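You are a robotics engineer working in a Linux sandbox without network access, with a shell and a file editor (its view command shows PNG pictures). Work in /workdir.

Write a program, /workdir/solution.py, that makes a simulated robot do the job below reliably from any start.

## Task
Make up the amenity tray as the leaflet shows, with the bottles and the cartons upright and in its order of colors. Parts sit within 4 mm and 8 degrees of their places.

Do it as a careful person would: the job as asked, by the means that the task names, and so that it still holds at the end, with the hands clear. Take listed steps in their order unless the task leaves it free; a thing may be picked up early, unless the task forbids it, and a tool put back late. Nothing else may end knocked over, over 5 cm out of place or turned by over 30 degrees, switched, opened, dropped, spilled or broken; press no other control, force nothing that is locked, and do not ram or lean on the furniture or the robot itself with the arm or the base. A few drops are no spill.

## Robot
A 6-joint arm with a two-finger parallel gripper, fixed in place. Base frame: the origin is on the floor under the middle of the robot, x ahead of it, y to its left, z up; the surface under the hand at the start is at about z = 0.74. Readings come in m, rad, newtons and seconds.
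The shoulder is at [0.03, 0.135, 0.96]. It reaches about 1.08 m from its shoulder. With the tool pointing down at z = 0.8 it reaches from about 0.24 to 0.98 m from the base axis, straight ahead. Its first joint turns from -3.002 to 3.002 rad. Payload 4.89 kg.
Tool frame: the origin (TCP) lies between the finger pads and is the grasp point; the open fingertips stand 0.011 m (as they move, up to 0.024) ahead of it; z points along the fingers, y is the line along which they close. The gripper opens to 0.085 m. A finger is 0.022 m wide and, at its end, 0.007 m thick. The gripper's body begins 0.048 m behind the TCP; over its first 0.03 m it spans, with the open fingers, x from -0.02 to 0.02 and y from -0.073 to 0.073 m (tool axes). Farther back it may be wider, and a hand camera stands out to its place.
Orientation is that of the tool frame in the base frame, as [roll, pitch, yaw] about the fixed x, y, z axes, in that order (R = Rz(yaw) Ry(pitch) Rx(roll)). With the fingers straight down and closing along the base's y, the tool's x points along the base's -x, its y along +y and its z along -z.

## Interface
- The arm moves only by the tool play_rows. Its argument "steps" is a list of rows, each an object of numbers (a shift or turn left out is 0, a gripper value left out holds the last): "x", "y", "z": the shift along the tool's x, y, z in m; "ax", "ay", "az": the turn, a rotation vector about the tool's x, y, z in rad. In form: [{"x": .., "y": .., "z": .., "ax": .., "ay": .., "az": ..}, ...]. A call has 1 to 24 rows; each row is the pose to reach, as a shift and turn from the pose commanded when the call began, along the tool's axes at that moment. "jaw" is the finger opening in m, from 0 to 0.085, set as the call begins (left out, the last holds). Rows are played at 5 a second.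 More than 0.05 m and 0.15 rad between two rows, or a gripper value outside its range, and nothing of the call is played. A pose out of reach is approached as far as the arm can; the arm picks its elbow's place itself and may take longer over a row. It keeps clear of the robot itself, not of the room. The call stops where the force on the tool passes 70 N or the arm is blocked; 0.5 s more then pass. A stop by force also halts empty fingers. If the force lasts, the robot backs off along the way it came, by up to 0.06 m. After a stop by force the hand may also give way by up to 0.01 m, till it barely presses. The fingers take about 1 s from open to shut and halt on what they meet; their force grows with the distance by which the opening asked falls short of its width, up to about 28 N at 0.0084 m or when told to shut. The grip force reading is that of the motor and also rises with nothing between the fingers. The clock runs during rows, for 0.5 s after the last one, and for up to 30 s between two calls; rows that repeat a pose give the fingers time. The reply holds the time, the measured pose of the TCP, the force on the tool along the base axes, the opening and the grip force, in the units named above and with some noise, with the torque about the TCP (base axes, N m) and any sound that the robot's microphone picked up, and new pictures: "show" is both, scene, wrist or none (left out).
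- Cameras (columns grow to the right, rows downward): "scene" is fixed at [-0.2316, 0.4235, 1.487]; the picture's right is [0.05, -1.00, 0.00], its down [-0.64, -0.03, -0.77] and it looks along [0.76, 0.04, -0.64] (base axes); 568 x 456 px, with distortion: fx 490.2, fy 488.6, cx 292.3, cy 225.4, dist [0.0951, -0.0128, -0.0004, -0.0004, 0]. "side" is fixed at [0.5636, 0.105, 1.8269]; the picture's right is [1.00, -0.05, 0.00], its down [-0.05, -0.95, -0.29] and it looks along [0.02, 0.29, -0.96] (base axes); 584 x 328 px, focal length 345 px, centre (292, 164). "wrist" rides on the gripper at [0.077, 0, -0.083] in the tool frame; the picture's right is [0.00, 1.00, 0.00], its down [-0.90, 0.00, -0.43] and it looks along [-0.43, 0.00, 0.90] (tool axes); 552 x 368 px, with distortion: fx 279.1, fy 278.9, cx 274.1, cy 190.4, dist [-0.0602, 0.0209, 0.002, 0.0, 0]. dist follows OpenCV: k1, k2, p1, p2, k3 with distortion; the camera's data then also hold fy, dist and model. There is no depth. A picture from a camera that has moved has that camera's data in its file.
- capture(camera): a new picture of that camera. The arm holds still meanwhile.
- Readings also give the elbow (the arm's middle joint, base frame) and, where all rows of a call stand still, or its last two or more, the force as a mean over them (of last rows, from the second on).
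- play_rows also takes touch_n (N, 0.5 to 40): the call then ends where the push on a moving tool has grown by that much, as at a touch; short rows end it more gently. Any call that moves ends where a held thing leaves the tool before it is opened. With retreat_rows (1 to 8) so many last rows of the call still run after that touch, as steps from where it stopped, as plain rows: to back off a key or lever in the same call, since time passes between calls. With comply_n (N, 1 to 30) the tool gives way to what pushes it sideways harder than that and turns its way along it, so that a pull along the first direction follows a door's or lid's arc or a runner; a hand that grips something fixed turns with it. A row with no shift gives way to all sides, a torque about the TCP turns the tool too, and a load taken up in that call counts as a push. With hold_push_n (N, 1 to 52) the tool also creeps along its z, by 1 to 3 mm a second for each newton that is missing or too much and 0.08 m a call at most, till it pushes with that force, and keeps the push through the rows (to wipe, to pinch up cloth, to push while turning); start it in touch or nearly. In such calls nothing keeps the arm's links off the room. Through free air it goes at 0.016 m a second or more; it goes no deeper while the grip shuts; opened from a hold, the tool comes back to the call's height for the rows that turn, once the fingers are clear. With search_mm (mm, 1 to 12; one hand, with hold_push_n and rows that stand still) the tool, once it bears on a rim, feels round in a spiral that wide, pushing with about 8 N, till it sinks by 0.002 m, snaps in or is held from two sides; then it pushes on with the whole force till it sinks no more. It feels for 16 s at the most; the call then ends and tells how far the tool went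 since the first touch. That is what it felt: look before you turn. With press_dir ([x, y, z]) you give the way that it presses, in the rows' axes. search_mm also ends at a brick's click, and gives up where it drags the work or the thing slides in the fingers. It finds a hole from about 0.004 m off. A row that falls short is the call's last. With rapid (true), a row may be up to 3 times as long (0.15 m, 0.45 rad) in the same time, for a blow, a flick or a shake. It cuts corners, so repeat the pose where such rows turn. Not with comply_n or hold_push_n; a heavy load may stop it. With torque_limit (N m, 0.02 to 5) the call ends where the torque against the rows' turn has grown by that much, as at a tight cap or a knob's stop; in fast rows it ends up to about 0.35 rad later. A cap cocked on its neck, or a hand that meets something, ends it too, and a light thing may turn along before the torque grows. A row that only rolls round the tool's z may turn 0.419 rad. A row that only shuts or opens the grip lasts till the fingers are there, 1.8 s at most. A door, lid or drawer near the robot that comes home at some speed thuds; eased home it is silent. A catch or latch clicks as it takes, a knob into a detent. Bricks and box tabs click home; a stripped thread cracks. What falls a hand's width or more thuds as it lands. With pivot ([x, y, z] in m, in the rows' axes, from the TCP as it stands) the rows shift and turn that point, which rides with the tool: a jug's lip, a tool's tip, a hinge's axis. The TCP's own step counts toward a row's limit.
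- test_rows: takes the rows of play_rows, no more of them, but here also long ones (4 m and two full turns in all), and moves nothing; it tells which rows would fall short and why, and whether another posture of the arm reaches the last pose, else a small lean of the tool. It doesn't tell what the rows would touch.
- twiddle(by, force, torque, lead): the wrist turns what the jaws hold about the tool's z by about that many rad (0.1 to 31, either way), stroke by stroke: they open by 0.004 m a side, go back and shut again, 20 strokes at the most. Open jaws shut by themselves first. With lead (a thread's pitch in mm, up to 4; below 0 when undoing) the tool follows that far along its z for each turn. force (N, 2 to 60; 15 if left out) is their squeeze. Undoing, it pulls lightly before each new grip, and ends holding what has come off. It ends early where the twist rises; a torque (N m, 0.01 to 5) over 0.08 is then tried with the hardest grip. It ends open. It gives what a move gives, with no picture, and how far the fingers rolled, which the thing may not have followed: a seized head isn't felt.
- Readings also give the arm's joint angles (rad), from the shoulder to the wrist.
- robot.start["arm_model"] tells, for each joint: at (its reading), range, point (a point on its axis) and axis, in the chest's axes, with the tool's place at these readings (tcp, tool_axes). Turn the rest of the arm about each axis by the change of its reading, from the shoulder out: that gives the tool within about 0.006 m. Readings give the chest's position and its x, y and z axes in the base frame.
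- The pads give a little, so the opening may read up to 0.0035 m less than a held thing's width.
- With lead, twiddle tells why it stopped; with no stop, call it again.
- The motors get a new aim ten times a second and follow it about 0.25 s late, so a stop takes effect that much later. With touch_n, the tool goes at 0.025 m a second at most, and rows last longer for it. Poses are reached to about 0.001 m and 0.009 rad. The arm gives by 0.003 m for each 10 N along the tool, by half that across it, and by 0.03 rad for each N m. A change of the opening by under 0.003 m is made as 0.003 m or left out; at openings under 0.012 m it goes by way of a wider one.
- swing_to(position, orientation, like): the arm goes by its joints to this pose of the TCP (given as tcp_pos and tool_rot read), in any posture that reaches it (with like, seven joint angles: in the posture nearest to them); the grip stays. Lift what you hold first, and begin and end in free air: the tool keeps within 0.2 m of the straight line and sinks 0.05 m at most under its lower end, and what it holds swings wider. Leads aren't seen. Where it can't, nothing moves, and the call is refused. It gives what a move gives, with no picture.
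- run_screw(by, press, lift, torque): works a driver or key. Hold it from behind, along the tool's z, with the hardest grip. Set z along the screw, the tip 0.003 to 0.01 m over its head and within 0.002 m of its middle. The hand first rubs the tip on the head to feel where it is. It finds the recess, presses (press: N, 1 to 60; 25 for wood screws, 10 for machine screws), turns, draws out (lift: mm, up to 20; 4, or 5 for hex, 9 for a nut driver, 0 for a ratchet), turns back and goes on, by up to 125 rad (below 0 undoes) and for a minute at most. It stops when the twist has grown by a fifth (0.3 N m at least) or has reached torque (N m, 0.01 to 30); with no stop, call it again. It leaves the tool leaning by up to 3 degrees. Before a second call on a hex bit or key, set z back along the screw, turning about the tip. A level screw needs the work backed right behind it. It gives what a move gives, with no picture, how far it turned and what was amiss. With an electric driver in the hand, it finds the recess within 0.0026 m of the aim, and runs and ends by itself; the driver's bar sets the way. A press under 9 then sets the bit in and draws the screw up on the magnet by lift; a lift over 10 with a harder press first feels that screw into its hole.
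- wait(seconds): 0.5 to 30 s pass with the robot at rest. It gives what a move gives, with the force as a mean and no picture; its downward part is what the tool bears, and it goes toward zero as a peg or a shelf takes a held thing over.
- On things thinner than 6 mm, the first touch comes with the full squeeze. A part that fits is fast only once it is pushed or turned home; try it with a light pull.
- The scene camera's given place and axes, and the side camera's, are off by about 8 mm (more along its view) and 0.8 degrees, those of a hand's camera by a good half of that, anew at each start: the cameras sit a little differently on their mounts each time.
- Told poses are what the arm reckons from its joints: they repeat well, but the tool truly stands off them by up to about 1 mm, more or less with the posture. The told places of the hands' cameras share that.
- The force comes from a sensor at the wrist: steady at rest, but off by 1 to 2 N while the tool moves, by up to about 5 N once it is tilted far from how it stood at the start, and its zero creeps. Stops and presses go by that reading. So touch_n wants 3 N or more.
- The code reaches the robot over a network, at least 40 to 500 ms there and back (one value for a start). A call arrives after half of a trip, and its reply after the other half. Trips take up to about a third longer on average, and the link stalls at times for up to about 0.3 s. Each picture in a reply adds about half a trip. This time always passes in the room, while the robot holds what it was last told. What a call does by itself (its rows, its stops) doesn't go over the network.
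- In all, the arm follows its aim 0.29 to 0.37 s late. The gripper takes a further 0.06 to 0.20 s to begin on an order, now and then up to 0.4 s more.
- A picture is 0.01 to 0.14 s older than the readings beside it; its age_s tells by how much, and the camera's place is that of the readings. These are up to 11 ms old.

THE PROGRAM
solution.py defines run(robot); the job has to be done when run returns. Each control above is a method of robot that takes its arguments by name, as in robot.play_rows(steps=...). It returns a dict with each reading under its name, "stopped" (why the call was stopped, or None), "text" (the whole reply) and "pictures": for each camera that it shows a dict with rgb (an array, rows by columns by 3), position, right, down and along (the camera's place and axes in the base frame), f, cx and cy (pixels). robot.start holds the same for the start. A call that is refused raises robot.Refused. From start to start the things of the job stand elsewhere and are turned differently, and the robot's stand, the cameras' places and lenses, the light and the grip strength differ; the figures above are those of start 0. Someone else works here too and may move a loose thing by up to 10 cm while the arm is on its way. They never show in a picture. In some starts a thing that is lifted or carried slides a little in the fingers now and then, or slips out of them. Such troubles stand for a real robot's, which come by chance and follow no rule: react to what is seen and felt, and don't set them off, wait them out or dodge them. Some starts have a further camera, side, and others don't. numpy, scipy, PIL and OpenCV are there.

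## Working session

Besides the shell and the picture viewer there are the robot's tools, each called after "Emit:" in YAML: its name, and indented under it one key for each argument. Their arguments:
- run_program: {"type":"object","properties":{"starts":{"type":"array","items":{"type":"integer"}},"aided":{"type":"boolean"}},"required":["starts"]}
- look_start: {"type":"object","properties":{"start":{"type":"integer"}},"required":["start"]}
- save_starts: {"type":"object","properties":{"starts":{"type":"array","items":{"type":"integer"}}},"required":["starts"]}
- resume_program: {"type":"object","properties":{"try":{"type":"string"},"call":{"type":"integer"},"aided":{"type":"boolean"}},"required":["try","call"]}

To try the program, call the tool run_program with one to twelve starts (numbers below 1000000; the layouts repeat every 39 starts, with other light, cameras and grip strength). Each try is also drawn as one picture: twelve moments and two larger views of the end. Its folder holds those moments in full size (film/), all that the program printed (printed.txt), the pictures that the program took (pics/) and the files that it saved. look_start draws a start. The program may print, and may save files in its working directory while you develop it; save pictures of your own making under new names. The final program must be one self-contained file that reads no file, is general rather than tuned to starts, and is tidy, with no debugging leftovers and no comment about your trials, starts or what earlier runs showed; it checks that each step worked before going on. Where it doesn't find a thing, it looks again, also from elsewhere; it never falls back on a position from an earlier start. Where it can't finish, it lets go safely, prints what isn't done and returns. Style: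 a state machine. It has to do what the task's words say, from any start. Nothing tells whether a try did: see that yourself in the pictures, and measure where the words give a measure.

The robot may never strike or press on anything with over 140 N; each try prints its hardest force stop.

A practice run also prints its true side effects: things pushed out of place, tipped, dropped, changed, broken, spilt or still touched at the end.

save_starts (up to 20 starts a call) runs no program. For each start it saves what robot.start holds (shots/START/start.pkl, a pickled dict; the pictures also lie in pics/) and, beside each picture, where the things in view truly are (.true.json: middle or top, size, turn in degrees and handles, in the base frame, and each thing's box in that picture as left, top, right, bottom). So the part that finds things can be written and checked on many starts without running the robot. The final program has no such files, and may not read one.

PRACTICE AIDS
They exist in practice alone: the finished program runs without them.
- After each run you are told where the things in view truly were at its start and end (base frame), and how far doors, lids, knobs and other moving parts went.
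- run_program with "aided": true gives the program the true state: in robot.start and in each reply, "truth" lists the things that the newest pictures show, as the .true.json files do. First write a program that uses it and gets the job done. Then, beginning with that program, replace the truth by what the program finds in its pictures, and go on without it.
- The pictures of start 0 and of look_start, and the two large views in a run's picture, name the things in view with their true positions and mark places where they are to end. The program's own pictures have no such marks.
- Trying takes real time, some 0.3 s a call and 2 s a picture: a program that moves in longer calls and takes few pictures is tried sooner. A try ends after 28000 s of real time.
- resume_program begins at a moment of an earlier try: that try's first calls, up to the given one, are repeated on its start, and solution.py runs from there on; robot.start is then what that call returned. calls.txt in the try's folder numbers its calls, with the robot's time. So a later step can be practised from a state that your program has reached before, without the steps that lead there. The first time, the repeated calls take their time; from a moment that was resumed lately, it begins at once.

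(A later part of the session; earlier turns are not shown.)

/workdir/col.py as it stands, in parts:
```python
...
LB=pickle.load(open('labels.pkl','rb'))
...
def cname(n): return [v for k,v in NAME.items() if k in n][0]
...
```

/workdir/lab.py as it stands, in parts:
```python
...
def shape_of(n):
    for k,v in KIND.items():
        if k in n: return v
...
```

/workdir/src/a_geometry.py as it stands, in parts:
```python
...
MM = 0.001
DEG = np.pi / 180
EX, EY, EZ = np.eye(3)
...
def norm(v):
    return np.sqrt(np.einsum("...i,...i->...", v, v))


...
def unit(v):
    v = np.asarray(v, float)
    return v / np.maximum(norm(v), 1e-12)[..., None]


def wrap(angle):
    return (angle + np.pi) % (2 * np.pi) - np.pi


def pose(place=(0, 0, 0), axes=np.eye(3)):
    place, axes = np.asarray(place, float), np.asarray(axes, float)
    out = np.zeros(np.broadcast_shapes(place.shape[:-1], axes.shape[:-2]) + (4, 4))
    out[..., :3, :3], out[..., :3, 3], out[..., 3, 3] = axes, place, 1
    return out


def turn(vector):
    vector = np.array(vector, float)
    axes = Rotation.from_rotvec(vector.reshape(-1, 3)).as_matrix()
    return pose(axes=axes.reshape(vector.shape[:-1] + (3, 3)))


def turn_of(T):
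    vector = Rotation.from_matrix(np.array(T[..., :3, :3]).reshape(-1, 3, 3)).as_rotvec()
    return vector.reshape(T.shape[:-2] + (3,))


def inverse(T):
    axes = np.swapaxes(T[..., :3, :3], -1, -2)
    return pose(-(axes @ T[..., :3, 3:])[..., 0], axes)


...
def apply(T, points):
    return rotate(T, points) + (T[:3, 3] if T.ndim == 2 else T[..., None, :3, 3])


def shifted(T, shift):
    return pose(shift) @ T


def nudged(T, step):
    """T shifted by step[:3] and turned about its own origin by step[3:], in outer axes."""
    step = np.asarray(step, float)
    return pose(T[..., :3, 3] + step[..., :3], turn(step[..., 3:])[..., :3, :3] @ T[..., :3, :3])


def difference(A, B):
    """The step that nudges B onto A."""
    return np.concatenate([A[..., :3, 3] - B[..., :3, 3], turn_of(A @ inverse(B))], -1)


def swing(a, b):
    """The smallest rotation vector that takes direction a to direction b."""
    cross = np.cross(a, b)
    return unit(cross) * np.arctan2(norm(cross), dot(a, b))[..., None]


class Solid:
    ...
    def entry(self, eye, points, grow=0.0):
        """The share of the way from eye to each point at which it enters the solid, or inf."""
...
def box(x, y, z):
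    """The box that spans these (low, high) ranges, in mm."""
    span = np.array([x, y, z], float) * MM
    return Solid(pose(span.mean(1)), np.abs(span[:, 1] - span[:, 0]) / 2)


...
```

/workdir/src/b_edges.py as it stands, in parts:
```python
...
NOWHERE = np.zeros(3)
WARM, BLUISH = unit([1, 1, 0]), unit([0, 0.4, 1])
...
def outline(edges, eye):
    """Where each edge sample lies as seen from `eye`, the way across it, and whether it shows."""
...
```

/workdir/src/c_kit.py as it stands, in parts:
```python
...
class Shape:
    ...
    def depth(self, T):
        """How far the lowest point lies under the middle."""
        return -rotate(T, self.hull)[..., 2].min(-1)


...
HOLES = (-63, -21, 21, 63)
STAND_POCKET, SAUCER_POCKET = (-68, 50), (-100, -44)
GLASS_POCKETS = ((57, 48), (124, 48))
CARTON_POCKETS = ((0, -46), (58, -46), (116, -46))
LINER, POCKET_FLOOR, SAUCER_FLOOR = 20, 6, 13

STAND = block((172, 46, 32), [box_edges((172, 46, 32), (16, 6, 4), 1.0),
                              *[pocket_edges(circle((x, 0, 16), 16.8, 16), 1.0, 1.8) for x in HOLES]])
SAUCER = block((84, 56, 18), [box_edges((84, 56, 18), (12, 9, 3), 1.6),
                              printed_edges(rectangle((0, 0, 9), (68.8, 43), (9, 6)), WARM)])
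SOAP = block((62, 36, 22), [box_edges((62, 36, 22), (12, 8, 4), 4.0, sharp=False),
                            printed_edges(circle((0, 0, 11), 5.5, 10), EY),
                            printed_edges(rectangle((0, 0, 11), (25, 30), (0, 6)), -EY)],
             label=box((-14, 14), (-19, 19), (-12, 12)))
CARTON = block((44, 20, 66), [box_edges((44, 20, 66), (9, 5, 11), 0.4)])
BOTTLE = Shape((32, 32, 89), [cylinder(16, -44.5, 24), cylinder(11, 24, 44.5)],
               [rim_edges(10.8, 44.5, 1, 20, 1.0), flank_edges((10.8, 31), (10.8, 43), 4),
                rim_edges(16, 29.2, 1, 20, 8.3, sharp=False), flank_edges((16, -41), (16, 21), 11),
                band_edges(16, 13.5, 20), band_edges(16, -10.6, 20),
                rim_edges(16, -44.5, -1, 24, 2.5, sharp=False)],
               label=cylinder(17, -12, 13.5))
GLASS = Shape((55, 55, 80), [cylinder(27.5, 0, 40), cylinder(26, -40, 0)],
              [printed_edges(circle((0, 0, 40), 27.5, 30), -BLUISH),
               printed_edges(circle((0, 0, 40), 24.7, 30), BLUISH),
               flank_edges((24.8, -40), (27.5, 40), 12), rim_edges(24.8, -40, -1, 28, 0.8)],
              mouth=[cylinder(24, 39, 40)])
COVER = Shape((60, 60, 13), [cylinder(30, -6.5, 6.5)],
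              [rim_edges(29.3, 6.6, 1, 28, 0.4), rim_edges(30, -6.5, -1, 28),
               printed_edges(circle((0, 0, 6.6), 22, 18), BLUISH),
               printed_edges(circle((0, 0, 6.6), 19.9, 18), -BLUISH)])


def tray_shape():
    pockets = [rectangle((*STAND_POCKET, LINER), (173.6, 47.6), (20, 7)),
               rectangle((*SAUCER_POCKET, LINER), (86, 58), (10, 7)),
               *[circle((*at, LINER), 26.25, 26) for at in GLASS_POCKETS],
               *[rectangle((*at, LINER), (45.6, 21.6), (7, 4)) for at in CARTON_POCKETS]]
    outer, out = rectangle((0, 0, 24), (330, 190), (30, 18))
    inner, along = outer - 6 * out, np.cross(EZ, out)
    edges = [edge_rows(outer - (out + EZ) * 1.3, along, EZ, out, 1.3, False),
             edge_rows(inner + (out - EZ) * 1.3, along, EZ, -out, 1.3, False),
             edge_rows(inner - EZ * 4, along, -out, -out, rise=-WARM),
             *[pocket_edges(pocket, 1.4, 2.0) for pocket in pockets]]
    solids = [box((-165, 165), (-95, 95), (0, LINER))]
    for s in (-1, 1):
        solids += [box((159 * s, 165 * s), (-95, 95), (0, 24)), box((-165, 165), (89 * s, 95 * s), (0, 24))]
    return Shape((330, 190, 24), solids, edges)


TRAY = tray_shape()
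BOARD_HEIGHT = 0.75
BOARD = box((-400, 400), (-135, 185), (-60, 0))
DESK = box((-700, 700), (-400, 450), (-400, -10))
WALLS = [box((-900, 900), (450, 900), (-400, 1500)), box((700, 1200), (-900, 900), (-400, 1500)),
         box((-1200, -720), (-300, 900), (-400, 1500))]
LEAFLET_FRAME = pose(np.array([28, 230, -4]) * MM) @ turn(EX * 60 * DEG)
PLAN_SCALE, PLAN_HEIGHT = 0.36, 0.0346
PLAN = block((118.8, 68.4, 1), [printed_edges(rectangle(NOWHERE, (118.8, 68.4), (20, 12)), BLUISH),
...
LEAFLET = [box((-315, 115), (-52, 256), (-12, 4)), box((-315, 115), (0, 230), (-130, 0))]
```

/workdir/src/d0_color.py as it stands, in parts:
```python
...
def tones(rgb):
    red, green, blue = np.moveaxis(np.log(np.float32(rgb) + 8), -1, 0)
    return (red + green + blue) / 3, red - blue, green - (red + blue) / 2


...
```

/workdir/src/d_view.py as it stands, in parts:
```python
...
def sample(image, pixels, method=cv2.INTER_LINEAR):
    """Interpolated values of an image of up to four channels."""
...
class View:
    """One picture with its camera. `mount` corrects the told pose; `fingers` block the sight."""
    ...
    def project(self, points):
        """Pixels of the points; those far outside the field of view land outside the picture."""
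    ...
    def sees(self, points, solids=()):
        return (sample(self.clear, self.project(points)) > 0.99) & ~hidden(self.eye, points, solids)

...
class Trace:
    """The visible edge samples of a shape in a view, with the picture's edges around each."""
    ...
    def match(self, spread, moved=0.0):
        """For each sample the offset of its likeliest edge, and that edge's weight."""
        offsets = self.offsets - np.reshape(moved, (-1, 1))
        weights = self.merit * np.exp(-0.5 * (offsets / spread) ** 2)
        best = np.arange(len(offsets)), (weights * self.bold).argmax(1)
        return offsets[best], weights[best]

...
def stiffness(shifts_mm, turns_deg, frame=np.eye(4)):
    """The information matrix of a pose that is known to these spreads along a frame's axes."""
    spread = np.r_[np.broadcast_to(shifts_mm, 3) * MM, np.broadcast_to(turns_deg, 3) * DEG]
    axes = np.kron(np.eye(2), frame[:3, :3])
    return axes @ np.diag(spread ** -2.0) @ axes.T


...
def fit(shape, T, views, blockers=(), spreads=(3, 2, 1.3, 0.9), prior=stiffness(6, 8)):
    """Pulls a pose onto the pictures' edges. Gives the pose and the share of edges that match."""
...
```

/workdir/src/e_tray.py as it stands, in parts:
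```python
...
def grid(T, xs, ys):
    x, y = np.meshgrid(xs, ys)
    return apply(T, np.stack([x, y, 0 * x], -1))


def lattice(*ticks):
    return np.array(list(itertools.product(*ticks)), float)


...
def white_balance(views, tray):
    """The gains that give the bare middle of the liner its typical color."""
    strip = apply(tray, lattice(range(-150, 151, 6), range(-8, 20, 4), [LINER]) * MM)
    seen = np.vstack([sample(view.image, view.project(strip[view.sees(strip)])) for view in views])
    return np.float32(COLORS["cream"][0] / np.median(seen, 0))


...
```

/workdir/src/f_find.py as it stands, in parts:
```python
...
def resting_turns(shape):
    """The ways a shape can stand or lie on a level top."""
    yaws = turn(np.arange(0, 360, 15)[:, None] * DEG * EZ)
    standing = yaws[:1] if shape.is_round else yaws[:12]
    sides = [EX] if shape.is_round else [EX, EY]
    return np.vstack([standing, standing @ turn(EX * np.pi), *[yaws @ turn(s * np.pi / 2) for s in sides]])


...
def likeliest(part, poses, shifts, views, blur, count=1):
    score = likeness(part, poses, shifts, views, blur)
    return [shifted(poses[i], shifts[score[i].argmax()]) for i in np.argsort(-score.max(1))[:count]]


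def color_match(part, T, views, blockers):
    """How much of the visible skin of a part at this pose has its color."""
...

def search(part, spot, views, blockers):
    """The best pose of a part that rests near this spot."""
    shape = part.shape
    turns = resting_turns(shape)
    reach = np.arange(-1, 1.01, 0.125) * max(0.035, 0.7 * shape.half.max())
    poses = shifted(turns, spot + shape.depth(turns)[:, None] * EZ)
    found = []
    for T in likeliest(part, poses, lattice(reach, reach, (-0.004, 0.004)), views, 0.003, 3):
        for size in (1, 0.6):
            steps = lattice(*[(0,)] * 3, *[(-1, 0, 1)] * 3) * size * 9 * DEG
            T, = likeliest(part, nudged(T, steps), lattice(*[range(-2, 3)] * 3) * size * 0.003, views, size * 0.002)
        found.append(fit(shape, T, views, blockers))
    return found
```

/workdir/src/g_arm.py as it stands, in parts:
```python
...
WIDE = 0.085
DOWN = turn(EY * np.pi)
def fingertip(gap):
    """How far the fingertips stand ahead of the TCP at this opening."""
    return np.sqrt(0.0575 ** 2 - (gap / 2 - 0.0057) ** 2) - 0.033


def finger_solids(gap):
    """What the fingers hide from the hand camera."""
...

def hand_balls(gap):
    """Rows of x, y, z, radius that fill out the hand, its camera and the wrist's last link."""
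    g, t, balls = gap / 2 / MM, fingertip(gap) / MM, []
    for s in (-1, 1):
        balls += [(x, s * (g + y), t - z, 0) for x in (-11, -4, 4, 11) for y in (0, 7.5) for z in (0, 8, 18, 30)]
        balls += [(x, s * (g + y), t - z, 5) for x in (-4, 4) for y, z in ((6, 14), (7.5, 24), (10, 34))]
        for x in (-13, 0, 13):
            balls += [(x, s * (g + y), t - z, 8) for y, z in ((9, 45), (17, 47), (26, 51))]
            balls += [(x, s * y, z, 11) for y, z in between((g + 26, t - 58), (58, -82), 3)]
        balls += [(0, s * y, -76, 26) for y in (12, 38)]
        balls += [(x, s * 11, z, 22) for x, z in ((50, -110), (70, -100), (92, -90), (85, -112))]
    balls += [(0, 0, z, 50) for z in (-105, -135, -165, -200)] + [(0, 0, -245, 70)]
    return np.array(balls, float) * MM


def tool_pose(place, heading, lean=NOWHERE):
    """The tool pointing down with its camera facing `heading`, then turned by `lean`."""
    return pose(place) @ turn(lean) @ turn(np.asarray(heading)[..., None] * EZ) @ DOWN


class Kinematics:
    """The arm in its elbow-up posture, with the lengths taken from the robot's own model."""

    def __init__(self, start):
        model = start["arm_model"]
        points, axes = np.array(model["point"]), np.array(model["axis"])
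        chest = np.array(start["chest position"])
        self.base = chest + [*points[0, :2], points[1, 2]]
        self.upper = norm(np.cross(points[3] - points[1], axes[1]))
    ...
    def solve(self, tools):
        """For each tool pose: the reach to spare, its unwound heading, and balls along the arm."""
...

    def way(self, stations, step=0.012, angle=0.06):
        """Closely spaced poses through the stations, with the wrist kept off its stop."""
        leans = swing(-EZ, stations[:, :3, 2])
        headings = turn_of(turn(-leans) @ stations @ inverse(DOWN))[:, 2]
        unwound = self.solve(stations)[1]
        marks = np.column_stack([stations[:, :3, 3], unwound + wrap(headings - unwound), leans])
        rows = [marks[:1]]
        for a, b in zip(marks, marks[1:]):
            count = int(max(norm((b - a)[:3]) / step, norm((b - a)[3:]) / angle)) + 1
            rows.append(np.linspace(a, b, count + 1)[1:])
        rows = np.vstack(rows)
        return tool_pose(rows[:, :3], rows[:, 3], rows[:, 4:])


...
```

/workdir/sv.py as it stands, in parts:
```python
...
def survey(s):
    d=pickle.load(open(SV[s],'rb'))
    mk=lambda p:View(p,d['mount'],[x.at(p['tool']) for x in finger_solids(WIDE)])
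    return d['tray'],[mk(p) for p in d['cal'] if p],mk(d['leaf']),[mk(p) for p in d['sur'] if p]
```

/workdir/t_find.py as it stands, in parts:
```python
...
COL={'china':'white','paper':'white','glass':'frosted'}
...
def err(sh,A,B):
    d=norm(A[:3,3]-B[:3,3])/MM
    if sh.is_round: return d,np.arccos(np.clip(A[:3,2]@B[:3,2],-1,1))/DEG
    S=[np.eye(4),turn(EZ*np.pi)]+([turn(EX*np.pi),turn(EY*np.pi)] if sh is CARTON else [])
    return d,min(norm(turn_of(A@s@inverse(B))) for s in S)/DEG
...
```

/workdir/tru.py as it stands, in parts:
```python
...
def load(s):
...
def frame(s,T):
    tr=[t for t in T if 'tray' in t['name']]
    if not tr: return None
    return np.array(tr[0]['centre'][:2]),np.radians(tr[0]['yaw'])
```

View /workdir/v/a.png

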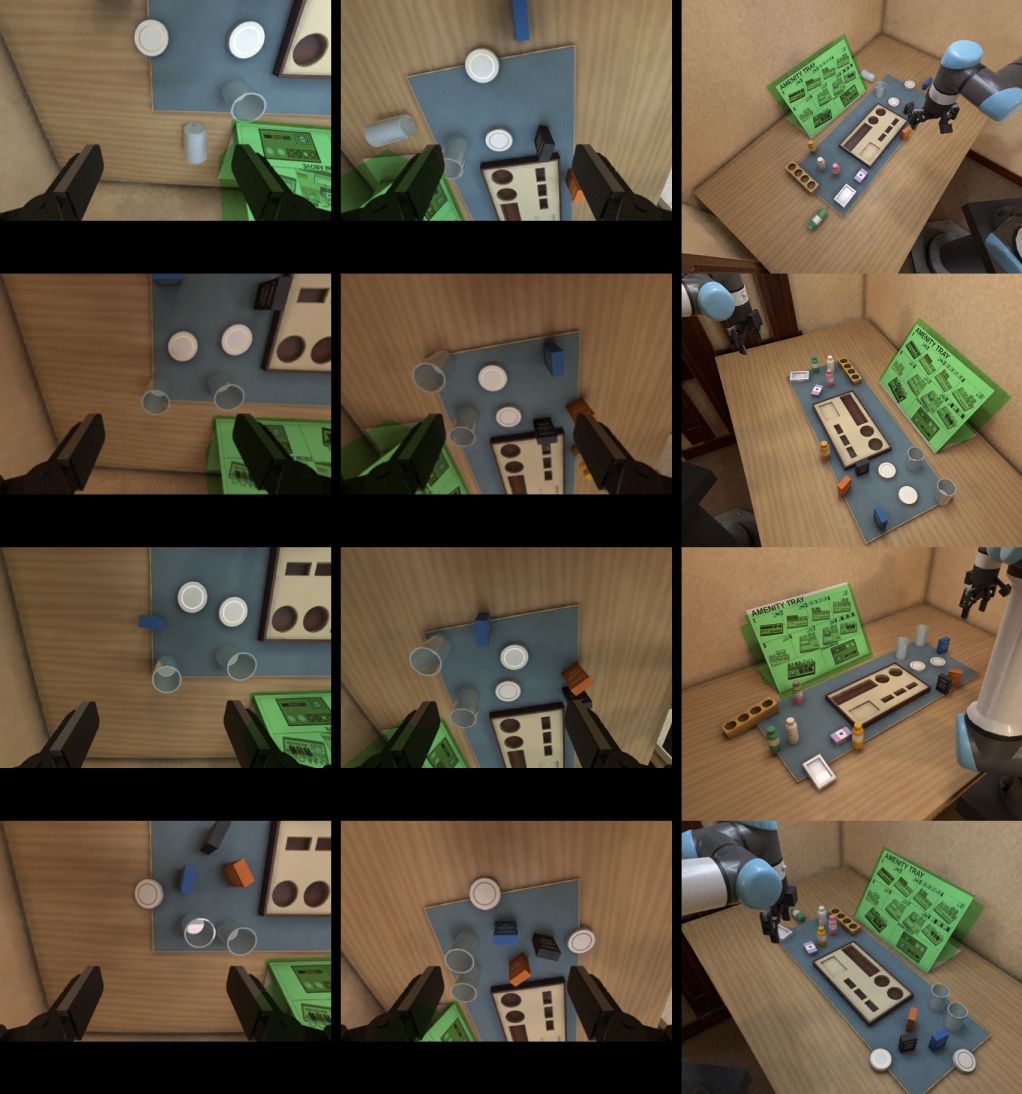

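View /workdir/v/b.png

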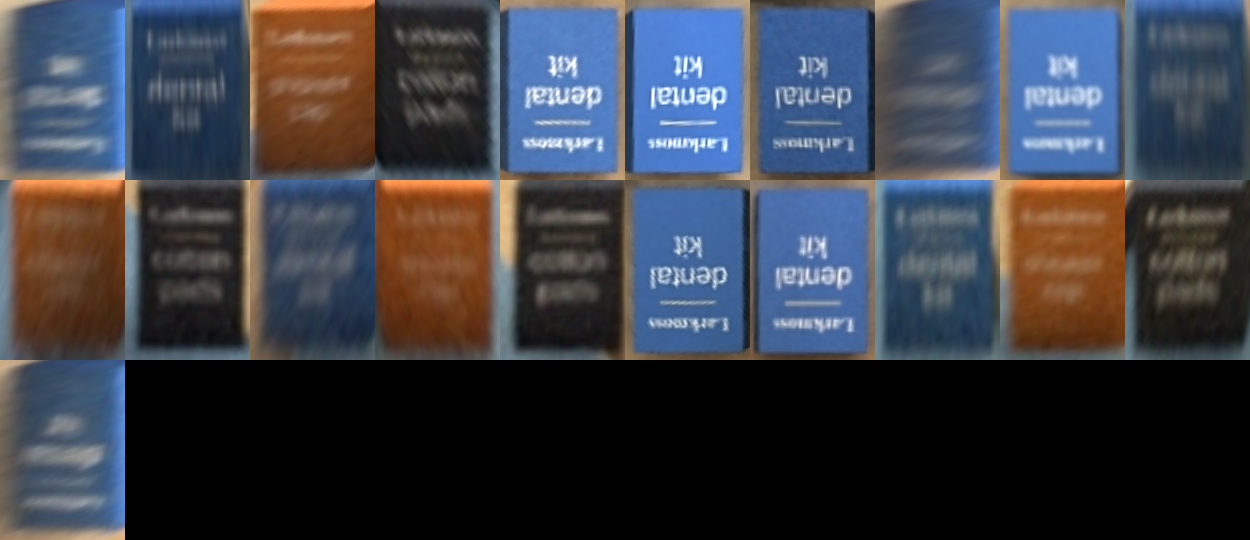

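```bash
cd /workdir && python - <<'EOF'
s=open('/workdir/src/f_find.py').read()
s=s[:s.index("def search(")]+'''def polished(part, T, views):
    for size in (1, 0.6):
        turns = lattice(*[[0]] * 3, *[(-1, 0, 1)] * 3) * size * 9 * DEG
        T, = likeliest(part, nudged(T, turns), lattice(*[range(-2, 3)] * 3) * size * 0.003, views, size * 0.002)
    return T


def guesses_at(part, spot, views, askew):
    """Likely poses of a part near this spot on the ground; `askew` admits any posture."""
    turns = pose(axes=Rotation.random(500, 0).as_matrix()) if askew else resting_turns(part.shape)
    poses = shifted(turns, spot + part.shape.depth(turns)[:, None] * EZ)
    reach = np.linspace(-1, 1, 17) * max(0.035, 0.8 * part.shape.half.max())
    shifts = lattice(reach, reach, (-0.018, -0.008, 0.002, 0.012) if askew else (-0.004, 0.004))
    return [polished(part, T, views) for T in likeliest(part, poses, shifts, views, 0.003, 3)]


def evidence(shape, T, views, blockers):
    """By how many the edge samples that match outweigh those that don't."""
    return sum((Trace(shape, T, view, blockers, 3).match(0.9)[1] - 0.3).sum() for view in views)


def brand_contrast(T, views, blockers):
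    """How much a light line of print stands out where a carton at this pose has its brand."""
    contrasts = [0.0]
    for view, side in itertools.product(views, (-1, 1)):
        points = apply(T, lattice(range(-12, 13, 2), [10 * side], (17.2, 21.5, 26)) * MM)
        sight = view.eye - T[:3, 3]
        facing = side * T[:3, 1] @ unit(sight)
        if facing > 0.15 and view.sees(points + unit(sight) * 0.003, blockers).all():
            lines = tones(sample(view.image, view.project(points)))[0].reshape(-1, 3).mean(0)
            contrasts.append(lines @ (-0.5, 1, -0.5) * facing / norm(sight))
    return sum(contrasts)


def right_way_up(shape, T, views, blockers):
    """The fit at T or the one with its ends swapped, whichever the views speak for."""
    fits = [fit(shape, T @ flip, views, blockers, (2, 1.3, 0.9)) for flip in (np.eye(4), turn(EX * np.pi))]
    if shape is CARTON:
        return max(fits, key=lambda found: brand_contrast(found[0], views, blockers) + 0.04 * found[0][2, 2])
    return max(fits, key=lambda found: evidence(shape, found[0], views, blockers) * (1 + 0.05 * found[0][2, 2]))
'''
open('/workdir/src/f_find.py','w').write(s)

s=open('/workdir/src/g_arm.py').read()
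s=s[:s.index("    def way(self")]+'''    def way(self, start, goal, step=0.008, angle=0.05):
        """Closely spaced poses from start to goal, with the wrist kept off its stop."""
        ends = np.array([start, goal])
        leans = swing(-EZ, ends[:, :3, 2])
        headings = turn_of(turn(-leans) @ ends @ inverse(DOWN))[:, 2]
        unwound = self.solve(ends)[1]
        a, b = np.column_stack([ends[:, :3, 3], unwound + wrap(headings - unwound), leans])
        marks = np.linspace(a, b, int(max(norm((b - a)[:3]) / step, norm((b - a)[3:]) / angle)) + 2)
        return tool_pose(marks[:, :3], marks[:, 3], marks[:, 4:])


def paced(way, speed):
    """A pose for each row along a way, at up to `speed` m/s, easing in and out."""
    steps = difference(way[1:], way[:-1])
    cost = np.r_[0, np.cumsum(np.maximum(norm(steps[:, :3]), norm(steps[:, 3:]) / 3) + 1e-9)]
    pace = np.convolve(np.ones(int(cost[-1] * 5 / speed) + 1), np.ones(3 if speed > 0.03 else 1))
    at = np.interp(np.cumsum(pace) / pace.sum() * cost[-1], cost, np.arange(len(way)))
    index = np.minimum(at.astype(int), len(steps) - 1)
    return nudged(way[index], steps[index] * (at - index)[:, None])


class Arm:
    """Plays absolute poses on the robot and keeps its latest readings."""

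    def __init__(self, robot):
        self.robot, self.kinematics = robot, Kinematics(robot.start)
        self.mount, self.balance, self.camera_readings = np.eye(4), 1.0, []
        self.note(robot.start)
        self.jaw = min(self.gap, WIDE)

    def note(self, reply):
        self.tool = pose(reply["tcp_pos"], Rotation.from_euler("xyz", reply["tool_rot"]).as_matrix())
        self.gap, self.stopped = reply["finger_gap"], reply["stopped"]
        self.force = np.array(reply["wrist_force"])

    def play(self, poses, **options):
        """One row for each pose. Tells whether all of them were played."""
        for first in range(0, len(poses), 24):
            origin = self.tool if first == 0 else poses[first - 1]
            steps = difference(inverse(origin) @ np.array(poses[first:first + 24]), np.eye(4))
            rows = [dict(zip(("x", "y", "z", "ax", "ay", "az"), map(float, step))) for step in steps]
            self.note(self.robot.play_rows(steps=rows, **options))
            if self.stopped:
                return False
        return True

    def move(self, *stations, speed=0.1, **options):
        """Goes straight from station to station; `speed` may be given for each leg."""
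        legs = zip((self.tool, *stations), stations, np.broadcast_to(speed, len(stations)))
        return self.play(np.vstack([paced(self.kinematics.way(a, b), v) for a, b, v in legs]), **options)

    def set_jaw(self, opening):
        self.jaw = float(np.clip(opening, 0, WIDE))
        self.play([self.tool] * 2, jaw=self.jaw)

    def wait(self, seconds=0.5):
        self.note(self.robot.wait(seconds=seconds))

    def picture(self):
        """A view from the hand camera, with the arm at rest."""
        self.wait()
        picture = self.robot.capture(camera="wrist")["pictures"]["wrist"]
        view = View(picture, self.mount, [solid.at(self.tool) for solid in finger_solids(self.gap)], self.balance)
        self.camera_readings.append(difference(inverse(self.tool) @ view.told, np.eye(4)))
        return view

    def fixed_views(self):
        names = [name for name in self.robot.start["pictures"] if name != "wrist"]
        return [View(self.robot.capture(camera=name)["pictures"][name]) for name in names]

    @property
    def camera(self):
        """The hand camera's pose in the tool frame."""
        return nudged(np.eye(4), np.mean(self.camera_readings, 0)) @ self.mount
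'''
s=s.replace('''class Kinematics:''','''def backed(tool, distance):
    return tool @ pose(-EZ * distance)


class Kinematics:''')
open('/workdir/src/g_arm.py','w').write(s)
EOF
cat > src/h_world.py <<'EOF'


# --------------------------------------------------------------------------------------
# What is known of the desk
# --------------------------------------------------------------------------------------

ROOMY = 0.025
SURE, LIKELY = 0.6, 0.42  # shares of matching edges


def gap_to(solids, points, radii=0.0):
    """The least distance, up to ROOMY, between each set of balls and the solids."""
    flat = points.reshape(-1, 3)
    radii = np.broadcast_to(radii, points.shape[:-1]).ravel()
    gaps, lowest = np.full(len(flat), ROOMY), flat[:, 2] - radii - ROOMY
    for solid in solids:
        near = np.flatnonzero(lowest < solid.T[2, 3] + np.abs(solid.T[2, :3]) @ solid.half)
        near = near[norm(flat[near] - solid.T[:3, 3]) < solid.radius + radii[near] + ROOMY]
        gaps[near] = np.minimum(gaps[near], solid.distance(flat[near]) - radii[near])
    return gaps.reshape(points.shape[:-1]).min(-1)


def aligned(shape, T, like):
    """Of the poses that look the same as T, the one that is turned most like `like`."""
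    x, y, _ = like[:3, 0] @ T[:3, :3]
    return T @ turn(EZ * (np.arctan2(y, x) if shape.is_round else np.pi * (x < 0)))


def misfit(shape, T, goal):
    """The distance and the angle between two poses of a shape."""
    step = difference(aligned(shape, T, goal), goal)
    return norm(step[:3]), norm(step[3:])


class Thing:
    """The tray or a part. T is None while it is held or not found; `last` is where it was."""

    def __init__(self, name, shape, color):
        self.name, self.shape, self.color = name, shape, color
        self.T = self.last = None
        self.searches = 0

    def lose(self):
        if self.T is not None:
            self.T, self.last, self.searches = None, self.T, 0


class Seat:
    """A part's place in the tray, or on the part in the seat `under`. It sinks in by `depth`."""

    def __init__(self, shape, color, place, top, depth, under=None):
        self.shape, self.color, self.depth, self.under = shape, color, depth * MM, under
        self.offset = pose(np.array([*place, top - depth]) * MM + EZ * shape.half[2])
        self.attempts = 0

    def takes(self, part):
        return part.shape is self.shape and part.color == self.color


def leaflet_steps(bottles, cartons):
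    """The seats in the order in which the leaflet fills them."""
    stand = Seat(STAND, "bamboo", STAND_POCKET, LINER, 15)
    glasses = [Seat(GLASS, "frosted", at, LINER, 15) for at in GLASS_POCKETS]
    saucer = Seat(SAUCER, "white", SAUCER_POCKET, LINER, 8)
    return [stand, *[Seat(BOTTLE, color, (x, 0), 16, 27, stand) for x, color in zip(HOLES, bottles)],
            *glasses, *[Seat(COVER, "white", (0, 0), 40, 11, glass) for glass in glasses],
            saucer, Seat(SOAP, "lilac", (0, 0), 9, 10, saucer),
            *[Seat(CARTON, color, at, LINER, 15) for at, color in zip(CARTON_POCKETS, cartons)]]


class World:
    """The furniture, the tray and the parts, kept up to date from the pictures."""

    def __init__(self):
        self.room = None
        self.leaflet, self.seats = [], []
        self.tray = Thing("tray", TRAY, "cream")
        self.parts = [Thing("soap", SOAP, "lilac"),
                      *[Thing(color + " carton", CARTON, color) for color in CARTON_COLORS],
                      *[Thing("glass cover", COVER, "white") for _ in GLASS_POCKETS],
                      Thing("saucer", SAUCER, "white"),
                      *[Thing(color + " bottle", BOTTLE, color) for color in BOTTLE_COLORS],
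                      Thing("bottle stand", STAND, "bamboo"),
                      *[Thing("glass", GLASS, "frosted") for _ in GLASS_POCKETS]]

    def known(self):
        return [part for part in self.parts if part.T is not None]

    def tops(self):
        return [DESK.at(self.room), BOARD.at(self.room), *TRAY.at(self.tray.T)]

    def obstacles(self, *without):
        parts = [solid for part in self.known() if part not in without for solid in part.shape.at(part.T)]
        return parts + self.leaflet + [wall.at(self.room) for wall in WALLS]

    def blockers(self, thing):
        return self.obstacles(thing) + ([] if thing is self.tray else TRAY.at(self.tray.T))

    def holder(self, seat):
        return self.occupant(seat.under) if seat.under else self.tray

    def goal(self, seat):
        holder = self.holder(seat)
        return None if holder is None else aligned(holder.shape, holder.T, self.tray.T) @ seat.offset

    def occupant(self, seat):
        goal = self.goal(seat)
        for part in filter(seat.takes, self.known() if goal is not None else ()):
            distance, angle = misfit(part.shape, part.T, goal)
            if distance < 0.003 and angle < 6 * DEG:
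                return part
        return None

    def seated(self):
        return [part for part in map(self.occupant, self.seats) if part]

    def ground(self, points, parts=()):
        """The points moved up or down onto the desk, the board, the tray or one of these parts."""
        above = points * (1, 1, 0) + EZ * (BOARD_HEIGHT + 0.2)
        solids = self.tops() + [solid for part in parts for solid in part.shape.at(part.T)]
        drop = np.min([solid.entry(above, above - EZ) for solid in solids], 0)
        return above - EZ * np.minimum(drop, 0.21)[..., None]

    def rested(self, shape, T):
        """T set level and down on the ground, where it is very nearly so."""
        axis = np.abs(T[2, :3]).argmax()
        lean = swing(T[:3, axis] * np.sign(T[2, axis]), EZ)
        if norm(lean) * shape.half.max() < 0.0015:
            T = nudged(T, np.r_[NOWHERE, lean])
        hull = apply(T, shape.hull)
        height = (hull - self.ground(hull))[:, 2].min()
        return shifted(T, -EZ * height) if abs(height) < 0.002 else T

    def track(self, thing, view, hiding=(), prior=stiffness((3, 3, 0.2), (0.3, 0.3, 5))):
        """A thing's pose refitted to one view, its match, and the share of it that is in sight."""
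        blockers = self.blockers(thing) + list(hiding)
        facing = outline(thing.shape.edges, apply(inverse(thing.T), view.eye))[2].sum()
        in_sight = len(Trace(thing.shape, thing.T, view, blockers, 1).points) / facing
        return *fit(thing.shape, thing.T, [view], blockers, prior=prior), in_sight

    def follow_tray(self, view, hiding=()):
        """Refits the tray, with all that sits in it. Tells whether it is still about where it was."""
        T, share, in_sight = self.track(self.tray, view, hiding, stiffness((1, 1, 0.05), (0.01, 0.01, 0.3)))
        if in_sight > 0.1 and share > LIKELY:
            change = T @ inverse(self.tray.T)
            for thing in [self.tray] + self.seated():
                thing.T = change @ thing.T
        return share > LIKELY or in_sight < 0.3

    def review(self, view, parts, hiding=()):
        """Forgets those of the parts that this view should show where they were, and doesn't."""
        for part in parts:
            if norm(part.T[:3, 3] - view.eye) < 0.45 and view.sees(part.T[None, :3, 3])[0]:
                T, share, in_sight = self.track(part, view, hiding)
                if in_sight > 0.5 and (share < 0.3 or misfit(part.shape, T, part.T)[0] > 0.004):
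                    part.lose()

    def judge(self, part, guess, views):
        """The pose that a guess leads to, and its match; 0 if the part can't be there."""
        blockers = self.blockers(part)
        T, share = right_way_up(part.shape, fit(part.shape, guess, views, blockers)[0], views, blockers)
        others = [other for other in self.known() if (other.shape, part.shape) not in NESTING]
        core = apply(T, part.shape.hull * 0.7)
        crowded = any(other.shape.distance(apply(inverse(other.T), core)).min() < 0 for other in others)
        witnesses = sum(view.sees(apply(T, part.shape.hull), blockers).mean() > 0.25 for view in views)
        if crowded or witnesses < 2 or gap_to(self.leaflet, core) < 0:
            return T, 0.0
        return T, share * min(1.0, color_match(part, T, views, blockers) / 0.3)

    def locate(self, part, views, enough, askew=False):
        """Looks for a part in these views; takes the best pose if its match is good enough."""
        found = [(None, 0.0)]
        if part.last is not None:
            found += [self.judge(part, T, views) for T in (part.last, polished(part, part.last, views))]
        desk = grid(self.room, np.arange(-0.69, 0.69, 0.006), np.arange(-0.39, 0.44, 0.006))
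        ground = self.ground(desk, [other for other in self.seated() if other.color != part.color])
        for spot in spots(part, views, ground, self.blockers(part), 4):
            if max(share for _, share in found) > SURE:
                break
            near = [view for view in views if view.sees(spot[None])[0]]
            found += [self.judge(part, T, near) for T in guesses_at(part, spot, near, askew)]
        T, share = max(found, key=lambda pair: pair[1])
        if share > enough:
            part.T = self.rested(part.shape, T)
EOF
cat > src/i_plan.py <<'EOF'


# --------------------------------------------------------------------------------------
# Choosing grasps and free ways
# --------------------------------------------------------------------------------------

STANDOFF = 0.05
LIFT = 0.03
BITES = (8, 11, 14, 19, 25)

# The faces that the fingers may take: the turn that brings them across y, their distance,
# their x and z ranges, and the (x, z, cost) of each point that the hand may aim at.
ACROSS_Y, ACROSS_X, ACROSS_Z = np.eye(4), turn(EZ * np.pi / 2), turn(EX * np.pi / 2)
FACES = {
    STAND: [(ACROSS_Y, 46, (-86, 86), (-16, 16), [(0, 0, 0), (-42, 0, 3), (42, 0, 3), (-70, 0, 7), (70, 0, 7)]),
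            (ACROSS_Z, 32, (-86, 86), (-23, 23), [(0, 0, 1), (-70, 0, 7), (70, 0, 7)])],
    SAUCER: [(ACROSS_Y, 56, (-42, 42), (-9, 9), [(0, 0, 0), (-26, 0, 1.5), (26, 0, 1.5)]),
             (ACROSS_Z, 18, (-42, 42), (-28, 28), [(0, 0, 2), (-26, 0, 2), (26, 0, 2)])],
    SOAP: [(ACROSS_Y, 36, (-31, 31), (-11, 11), [(0, 0, 0), (-16, 0, 1.5), (16, 0, 1.5)]),
           (ACROSS_X, 62, (-18, 18), (-11, 11), [(0, 0, 1)])],
    CARTON: [(ACROSS_Y, 20, (-22, 22), (-33, 33), [(0, 12, 0), (0, -12, 0.5)]),
             (ACROSS_X, 44, (-10, 10), (-33, 33), [(0, 16, 1), (0, -16, 1.5)])],
    BOTTLE: [(ACROSS_Y, 32, (-4, 4), (-42, 21), [(0, 10, 0), (0, -8, 0), (0, -28, 0.5)]),
             (ACROSS_Y, 21.6, (-4, 4), (30, 44.5), [(0, 38, 2)])],
    GLASS: [(ACROSS_Y, 54, (-4, 4), (-40, 40), [(0, 22, 0)]),
            (ACROSS_Y, 52, (-4, 4), (-40, 20), [(0, 0, 0.5), (0, -22, 0.5)])],
    COVER: [(ACROSS_Y, 59.5, (-4, 4), (-6.5, 6.5), [(0, 0, 0)])],
}


class NoWay(Exception):
    """No free way leads to a pose, or a move was stopped."""


class Grip:
    """The tool's pose in a part's frame, with the hand's outline shut and a little open."""

    def __init__(self, T, width, cost=0.0):
        self.T, self.width, self.cost = T, width, cost
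        self.balls = np.vstack([hand_balls(width), hand_balls(width + 0.006)])


@functools.lru_cache(None)
def grips_of(shape):
    grips = {}
    for across, width, xs, zs, aims in FACES[shape]:
        face, tip = box(xs, (-1, 1), zs), fingertip(width * MM)
        for (x, z, cost), pitch, bite in itertools.product(aims, range(-180, 180, 15), BITES):
            aim, axes = np.array([x, 0, z]) * MM, turn(EY * pitch * DEG) @ DOWN
            way = axes[:3, 2]
            ahead = face.entry(aim - way, aim) - 1 + bite * MM
            grip = Grip(across @ shifted(axes, aim + way * (ahead - tip)), width * MM, cost + 12 / bite)
            balls = hand_balls(grip.width + 0.004)
            if gap_to(shape.solids, apply(grip.T, balls[:, :3]), balls[:, 3]) > 0.001:
                grips.setdefault(tuple(np.round(grip.T, 4).flat), grip)
    return list(grips.values())


def spun(shape, T):
    """Poses that look the same as T. A round part gets a level y axis in one of them."""
    if not shape.is_round:
        return T @ turn(np.array([[0], [np.pi]]) * EZ)
    if abs(T[2, 2]) < np.cos(3 * DEG):
        T = aligned(shape, T, turn(EY * np.pi / 2))
    return T @ turn(np.arange(0, 360, 15)[:, None] * DEG * EZ)


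def shortfall(value, wanted):
    return np.maximum(1 - value / wanted, 0) ** 2


class Planner:
    """Finds tool poses and ways that are within reach and clear of everything known."""

    def __init__(self, world, kinematics):
        self.world, self.kinematics = world, kinematics

    def room(self, tools, balls, solids):
        """The least gap between the solids and the hand or arm; negative out of reach."""
        spare, _, arm = self.kinematics.solve(tools)
        gap = np.minimum(gap_to(solids, apply(tools, balls[..., :3]), balls[..., 3]), gap_to(solids, arm, 0.075))
        return np.where(spare < 0, -1.0, gap)

    def holds(self, part, T, grips, holder=None):
        """For each grip the best tool pose on the part at pose T, and its cost."""
        tools = spun(part.shape, T)[:, None] @ np.array([grip.T for grip in grips])
        tilt, roll = np.arccos(np.clip(-tools[..., 2, 2], -1, 1)), np.abs(tools[..., 2, 1])
        spare = np.min([self.kinematics.solve(poses)[0]
                        for poses in (tools, backed(tools, STANDOFF), shifted(tools, EZ * LIFT))], 0)
        costs = np.full(tilt.shape, np.inf)
        spins, kinds = np.nonzero((tilt < 63 * DEG) & (roll < 0.6) & (spare > 0))
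        if len(spins):
            balls = np.array([grips[k].balls for k in kinds])
            tops = self.world.tops() + (holder.shape.at(holder.T) if holder else [])
            under = self.room(tools[spins, kinds], balls, tops)
            beside = self.room(tools[spins, kinds], balls, self.world.obstacles(part, holder))
            tight = 2 * shortfall(under, 0.004) + 5 * shortfall(beside, 0.012) + shortfall(beside, ROOMY)
            costs[spins, kinds] = np.where((under > 0.0014) & (beside > 0.001), tight, np.inf)
        costs += (tilt / (30 * DEG)) ** 2 + tilt + (roll / 0.2) ** 2 + shortfall(np.abs(spare), 0.04)
        best = costs.argmin(0), np.arange(len(grips))
        return tools[best], costs[best]

    def lay_bys(self, part, near):
        """The resting poses of a part on a free spot of the desk, the upright ones first."""
        spots = apply(self.world.room, lattice(range(-450, 451, 50), (-230, -270), [-10]) * MM)
        clear = np.min([solid.distance(spots) for solid in self.world.obstacles(part)], 0)
        radius = norm((spots - self.kinematics.base)[:, :2])
        spot = spots[np.argmin(30 * shortfall(clear, 0.17) + 30 * shortfall(radius, 0.56) + norm(spots - near))]
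        turns = pose(axes=self.world.room[:3, :3]) @ resting_turns(part.shape)
        return shifted(turns, spot + part.shape.depth(turns)[:, None] * EZ)

    def transfer(self, part, seat):
        """The next move of a part towards its seat, or without a seat to a free spot.

        Gives the grip, the tool pose that takes it, and the lay-by pose where the part has to be
        set down first (None if it goes straight to the seat); or None if nothing works.
        """
        grips = grips_of(part.shape)
        effort = np.array([grip.cost for grip in grips]) + 9
        tools, pick = self.holds(part, part.T, grips)
        if np.isinf(pick.min()):
            return None
        if seat:
            put = self.holds(part, self.world.goal(seat), grips, self.world.holder(seat))[1]
            direct = pick + effort + put
            if direct.min() < 21:
                return grips[direct.argmin()], tools[direct.argmin()], None
        stops = list(self.lay_bys(part, part.T[:3, 3]))
        at_stop = [self.holds(part, T, grips)[1] for T in stops]
        if seat:
            to_go = np.array([np.inf] * len(stops) + [0])
            stops, at_stop = stops + [None], at_stop + [put]
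        else:
            to_go = np.array([10 * (1 - T[2, 2]) for T in stops])
        for _ in range(3):
            onward = at_stop + to_go[:, None] + effort
            to_go = np.minimum(to_go, (at_stop + onward.min(0)).min(1))
        stop, k = np.unravel_index((onward + pick).argmin(), onward.shape)
        return (grips[k], tools[k], stops[stop]) if np.isfinite(onward[stop, k] + pick[k]) else None

    def opening(self, part, tool, width):
        """A jaw opening that leaves the fingers room on both of their sides."""
        for margin in (0.009, 0.007, 0.005, 0.004):
            balls = hand_balls(width + 2 * margin)
            if (self.room(tool, balls, self.world.obstacles(part)) > min(0.7 * margin, self.room(
                    tool, hand_balls(width + 0.006), self.world.obstacles(part)))
                    and self.room(tool, balls, self.world.tops()) > 0.0015):
                return width + 2 * margin
        return width + 0.006

    def airspace(self):
        """What a hand has to clear on its way, wherever the loose parts may stand by then."""
        return self.world.obstacles() + [PARTS_LAYER.at(self.world.room)]

    def is_free(self, start, goal, balls, solids):
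        gaps = self.room(self.kinematics.way(start, goal), balls, solids)
        return gaps[-1] > -1 and gaps.min() > min(gaps[0], gaps[-1], 0.012) - 0.001

    def ways_up(self, tool, balls):
        """Poses in the free air that the tool can go straight to, the nearest first."""
        need = max(BOARD_HEIGHT + 0.12 - (apply(tool, balls[:, :3])[:, 2] - balls[:, 3]).min(), 0)
        inward = unit((self.kinematics.base - tool[:3, 3]) * (1, 1, 0))
        steps = lattice((0, 0.03, 0.07, 0.13), (0, 0.02, 0.05, 0.09, 0.14, 0.2, -0.06, -0.13))
        tops = shifted(tool, (need + steps[:, :1]) * EZ + steps[:, 1:] * inward)[np.argsort(norm(steps))]
        solids = self.world.tops() + self.world.obstacles()
        for top in tops[self.room(tops, balls, self.airspace()) > 0.012]:
            if self.is_free(tool, top, balls, solids):
                yield top

    def route(self, start, goal, balls):
        """The stations of a free way to the goal."""
        airspace = self.airspace()
        if self.room(self.kinematics.way(start, goal), balls, airspace).min() > 0.005:
            return [goal]
        if norm((goal - start)[:2, 3]) < 0.06 and self.is_free(
                start, goal, balls, self.world.tops() + self.world.obstacles()):
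            return [goal]
        for count in (1, 4, 16):
            ends = [list(itertools.islice(self.ways_up(tool, balls), count)) for tool in (start, goal)]
            for a, b in itertools.product(*ends):
                if self.room(self.kinematics.way(a, b), balls, airspace).min() > 0.005:
                    return [a, b, goal]
        raise NoWay("no free way")

    def viewpoint(self, camera, target, heading, pitch, distance):
        """A free tool pose whose camera looks at the target about as asked.

        The camera stands on the side opposite to `heading`; `pitch` is its angle from plumb.
        """
        options = lattice((0, -20, 20, -45, 45, -90, 90, 180), (0, 8, 16, 24, 32, 40, -15, -30), (1, 1.15, 0.88, 1.3, 1.6))
        headings = heading + options[:, 0] * DEG
        outward = unit((target - self.kinematics.base) * (1, 1, 0))
        ahead = np.stack([np.cos(headings), np.sin(headings), 0 * headings], -1)
        leans = np.cross(ahead * (pitch - 18 * DEG) + outward * options[:, 1:2] * DEG, EZ)
        tools = tool_pose(target, headings, leans) @ pose(-apply(camera, unit((0, -0.13, 1)) * distance * options[:, 2:]))
        costs = np.abs(options - (0, 0, 1)) @ (0.5, 1, 80)
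        costs[self.room(tools, hand_balls(WIDE), self.airspace()) < 0.013] = np.inf
        if np.isinf(costs.min()):
            raise NoWay("no free viewpoint")
        return tools[costs.argmin()]
EOF
python - <<'EOF'
s=open('/workdir/src/c_kit.py').read()
s=s.replace("LINER, POCKET_FLOOR, SAUCER_FLOOR = 20, 6, 13","LINER = 20\nBOTTLE_COLORS = (\"amber\", \"green\", \"pink\", \"white\")\nCARTON_COLORS = (\"black\", \"blue\", \"orange\")")
s=s.replace('''

def tray_shape''','''NESTING = {(STAND, BOTTLE), (BOTTLE, STAND), (GLASS, COVER), (COVER, GLASS), (SAUCER, SOAP), (SOAP, SAUCER)}


def tray_shape''',1).replace("-BLUISH)])\nNESTING","-BLUISH)])\nNESTING")
s=s.replace("LEAFLET_FRAME =","PARTS_LAYER = box((-700, 700), (-400, 450), (-50, 105))\nLEAFLET_FRAME =")
s=s.replace("PLAN_SCALE, PLAN_HEIGHT","LEAFLET_ZONE = box((-380, 280), (-10, 305), (-150, 25)).at(LEAFLET_FRAME)\nPLAN_SCALE, PLAN_HEIGHT")
open('/workdir/src/c_kit.py','w').write(s)
s=open('/workdir/src/g_arm.py').read()
s=s.replace("def hand_balls","@functools.lru_cache(64)\ndef hand_balls")
open('/workdir/src/g_arm.py','w').write(s)
EOF
cat > t_world.py <<'EOF'
from t_find import *
cv2.setNumThreads(1)
PL=pickle.load(open('plans.pkl','rb'))
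for s in map(int,sys.argv[1:]):
    tray,cal,leaf,sur=survey(s);views=cal+sur;b=white_balance(cal,tray);t0=time.time()
    for v in views: v.balance=b
    W=World();W.room=W.tray.T=tray;W.leaflet=[x.at(PL[s]) for x in LEAFLET];W.seats=leaflet_steps(['amber','white','green','pink'],['blue','orange','black']);out=[]
    for en in (SURE,LIKELY):
        for p in W.parts:
            if p.T is None:
                if en==LIKELY: out.append('second '+p.name)
                W.locate(p,views,en)
    E=[]
    for p in W.parts:
        if p.T is None: out.append('MISSING '+p.name);continue
        e=min(err(p.shape,p.T,U) for m,U,_,_ in LB[s] if shape_of(m) is p.shape and COL.get(cname(m),cname(m))==p.color);E.append(e)
        if e[0]>1.5 or e[1]>3 or p.T[2,2]<-.5: out.append(f'{p.name} {e[0]:.1f} {e[1]:.1f} {p.T[2,2]:.1f}')
    t1=time.time();P=Planner(W,Kinematics(tru.load(s)[0]))
    for seat in W.seats:
        c=[p for p in W.known() if seat.takes(p) and p not in W.seated()]
        if not c: continue
        p=c[0]
        for k in range(4):
            r=P.transfer(p,seat)
            if r is None: out.append('NOPLAN '+p.name);break
            g,tool,stop=r;tl=np.arccos(min(1,-tool[2,2]))/DEG
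            if tl>3 or stop is not None or k: out.append(f'{p.name}: t{tl:.0f} w{g.width*1e3:.0f} c{g.cost:.1f}'+('' if stop is None else f' via z{stop[2,2]:.0f}'))
            if stop is None: break
            p.T=stop
        p.T=W.goal(seat)
    print(s,np.max(E,0),round(t1-t0),round(time.time()-t1),' | '.join(out),flush=True)
EOF
export OMP_NUM_THREADS=1; python t_world.py 0 36
```

```text
0 [1.84 1.22] 22 15 green bottle 1.8 0.0 -0.0 | white bottle: t34 w22 c3.5 | green bottle: t31 w32 c0.9 | glass: t15 w54 c0.5 | saucer: t7 w56 c1.5
36 [0.95 2.29] 39 9 second glass | second glass | green bottle: t31 w32 c0.9 | glass: t37 w54 c1.5 via z0 | glass: t45 w54 c0.5 | glass: t30 w54 c0.5 | saucer: t6 w56 c1.5
```

```bash
cd /workdir && export OMP_NUM_THREADS=1; (python t_world.py 1 2 3 4 5 6 7 10 11 13 15 17 18 > /tmp/a.txt 2>&1 &  python t_world.py 19 21 24 26 27 28 29 30 31 33 34 35 38 > /tmp/b.txt 2>&1; wait); cat /tmp/a.txt /tmp/b.txt
```

```text
1 [1.31 0.58] 21 7 bottle stand: t10 w46 c1.1 | white bottle: t34 w32 c1.5 | glass: t15 w54 c0.5 | glass: t15 w54 c0.5 | saucer: t9 w56 c1.5
2 [1.06 0.83] 22 11 green bottle: t30 w32 c1.1 | glass: t18 w52 c1.1 via z0 | glass: t45 w54 c0.5 | blue carton: t30 w20 c1.4
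3 [1.25 2.87] 36 12 second glass | bottle stand: t15 w46 c4.1 | white bottle: t31 w32 c0.9 | glass: t18 w52 c1.4 via z0 | glass: t45 w54 c0.5
4 [1.01 0.7 ] 20 8 bottle stand: t7 w46 c0.9 | saucer: t9 w56 c1.5
5 [0.9  0.51] 22 8 glass cover: t15 w60 c1.1 | saucer: t7 w56 c1.5
6 [0.56 0.73] 22 7 NOPLAN bottle stand
7 [0.8  1.14] 22 11 blue carton: t0 w44 c1.9 via z0 | blue carton: t45 w44 c2.1
10 [0.75 0.38] 21 8 glass: t4 w54 c0.5 | saucer: t7 w56 c1.5 | blue carton: t30 w44 c1.9
11 [0.49 1.25] 21 6 NOPLAN bottle stand
13 [0.35 1.25] 23 7 
15 [1.42 0.45] 24 9 glass: t14 w54 c0.5
17 [0.48 0.37] 23 7 saucer: t7 w56 c1.5 | blue carton: t30 w44 c2.1
18 [1.46 0.34] 23 15 bottle stand: t15 w46 c1.1 | white bottle: t15 w32 c0.9 via z0 | white bottle: t45 w32 c1.1 | green bottle: t34 w32 c1.5
19 [0.99 0.68] 23 7 bottle stand: t14 w46 c1.1 | green bottle: t34 w32 c1.5 | glass: t15 w54 c0.5 | saucer: t14 w56 c1.5 | blue carton: t30 w20 c1.4
21 [0.61 1.59] 20 10 blue carton: t0 w44 c1.9 via z0 | blue carton: t45 w44 c2.1
24 [0.9  0.57] 22 8 bottle stand: t6 w46 c0.9 | saucer: t11 w56 c1.5
26 [0.51 0.29] 23 7 glass cover: t15 w60 c1.1
27 [0.48 0.65] 35 11 second soap | second glass | NOPLAN bottle stand | glass: t18 w54 c0.5 via z0 | glass: t45 w54 c0.5 | saucer: t8 w56 c1.5
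28 [0.77 0.87] 20 8 glass: t5 w54 c0.5
29 [1.71 1.14] 22 16 green bottle 1.7 0.1 -0.0 | bottle stand: t15 w46 c1.5 | green bottle: t1 w32 c0.9 via z0 | green bottle: t45 w32 c1.1 | glass cover: t18 w60 c1.1
30 [1.12 0.89] 25 9 
31 [1.23 1.38] 20 8 green bottle: t31 w32 c1.1 | saucer: t10 w56 c1.5 | orange carton: t15 w20 c1.1
33 [0.48 0.8 ] 23 7 glass: t15 w54 c0.5
34 [1.01 1.06] 23 6 bottle stand: t24 w46 c4.5 | pink bottle: t15 w32 c0.5 | glass cover: t15 w60 c1.1 | blue carton: t30 w44 c2.1
35 [1.21 0.68] 24 11 white bottle: t30 w32 c1.1 | saucer: t7 w56 c1.5 | blue carton: t30 w44 c1.9 via z1 | blue carton: t0 w20 c0.5
38 [1.65 0.73] 23 9 glass 1.7 0.0 0.9 | bottle stand: t15 w46 c1.5 | glass: t15 w54 c0.5 | glass: t13 w54 c0.5 | blue carton: t0 w20 c0.5 via z0 | blue carton: t45 w20 c0.5
```

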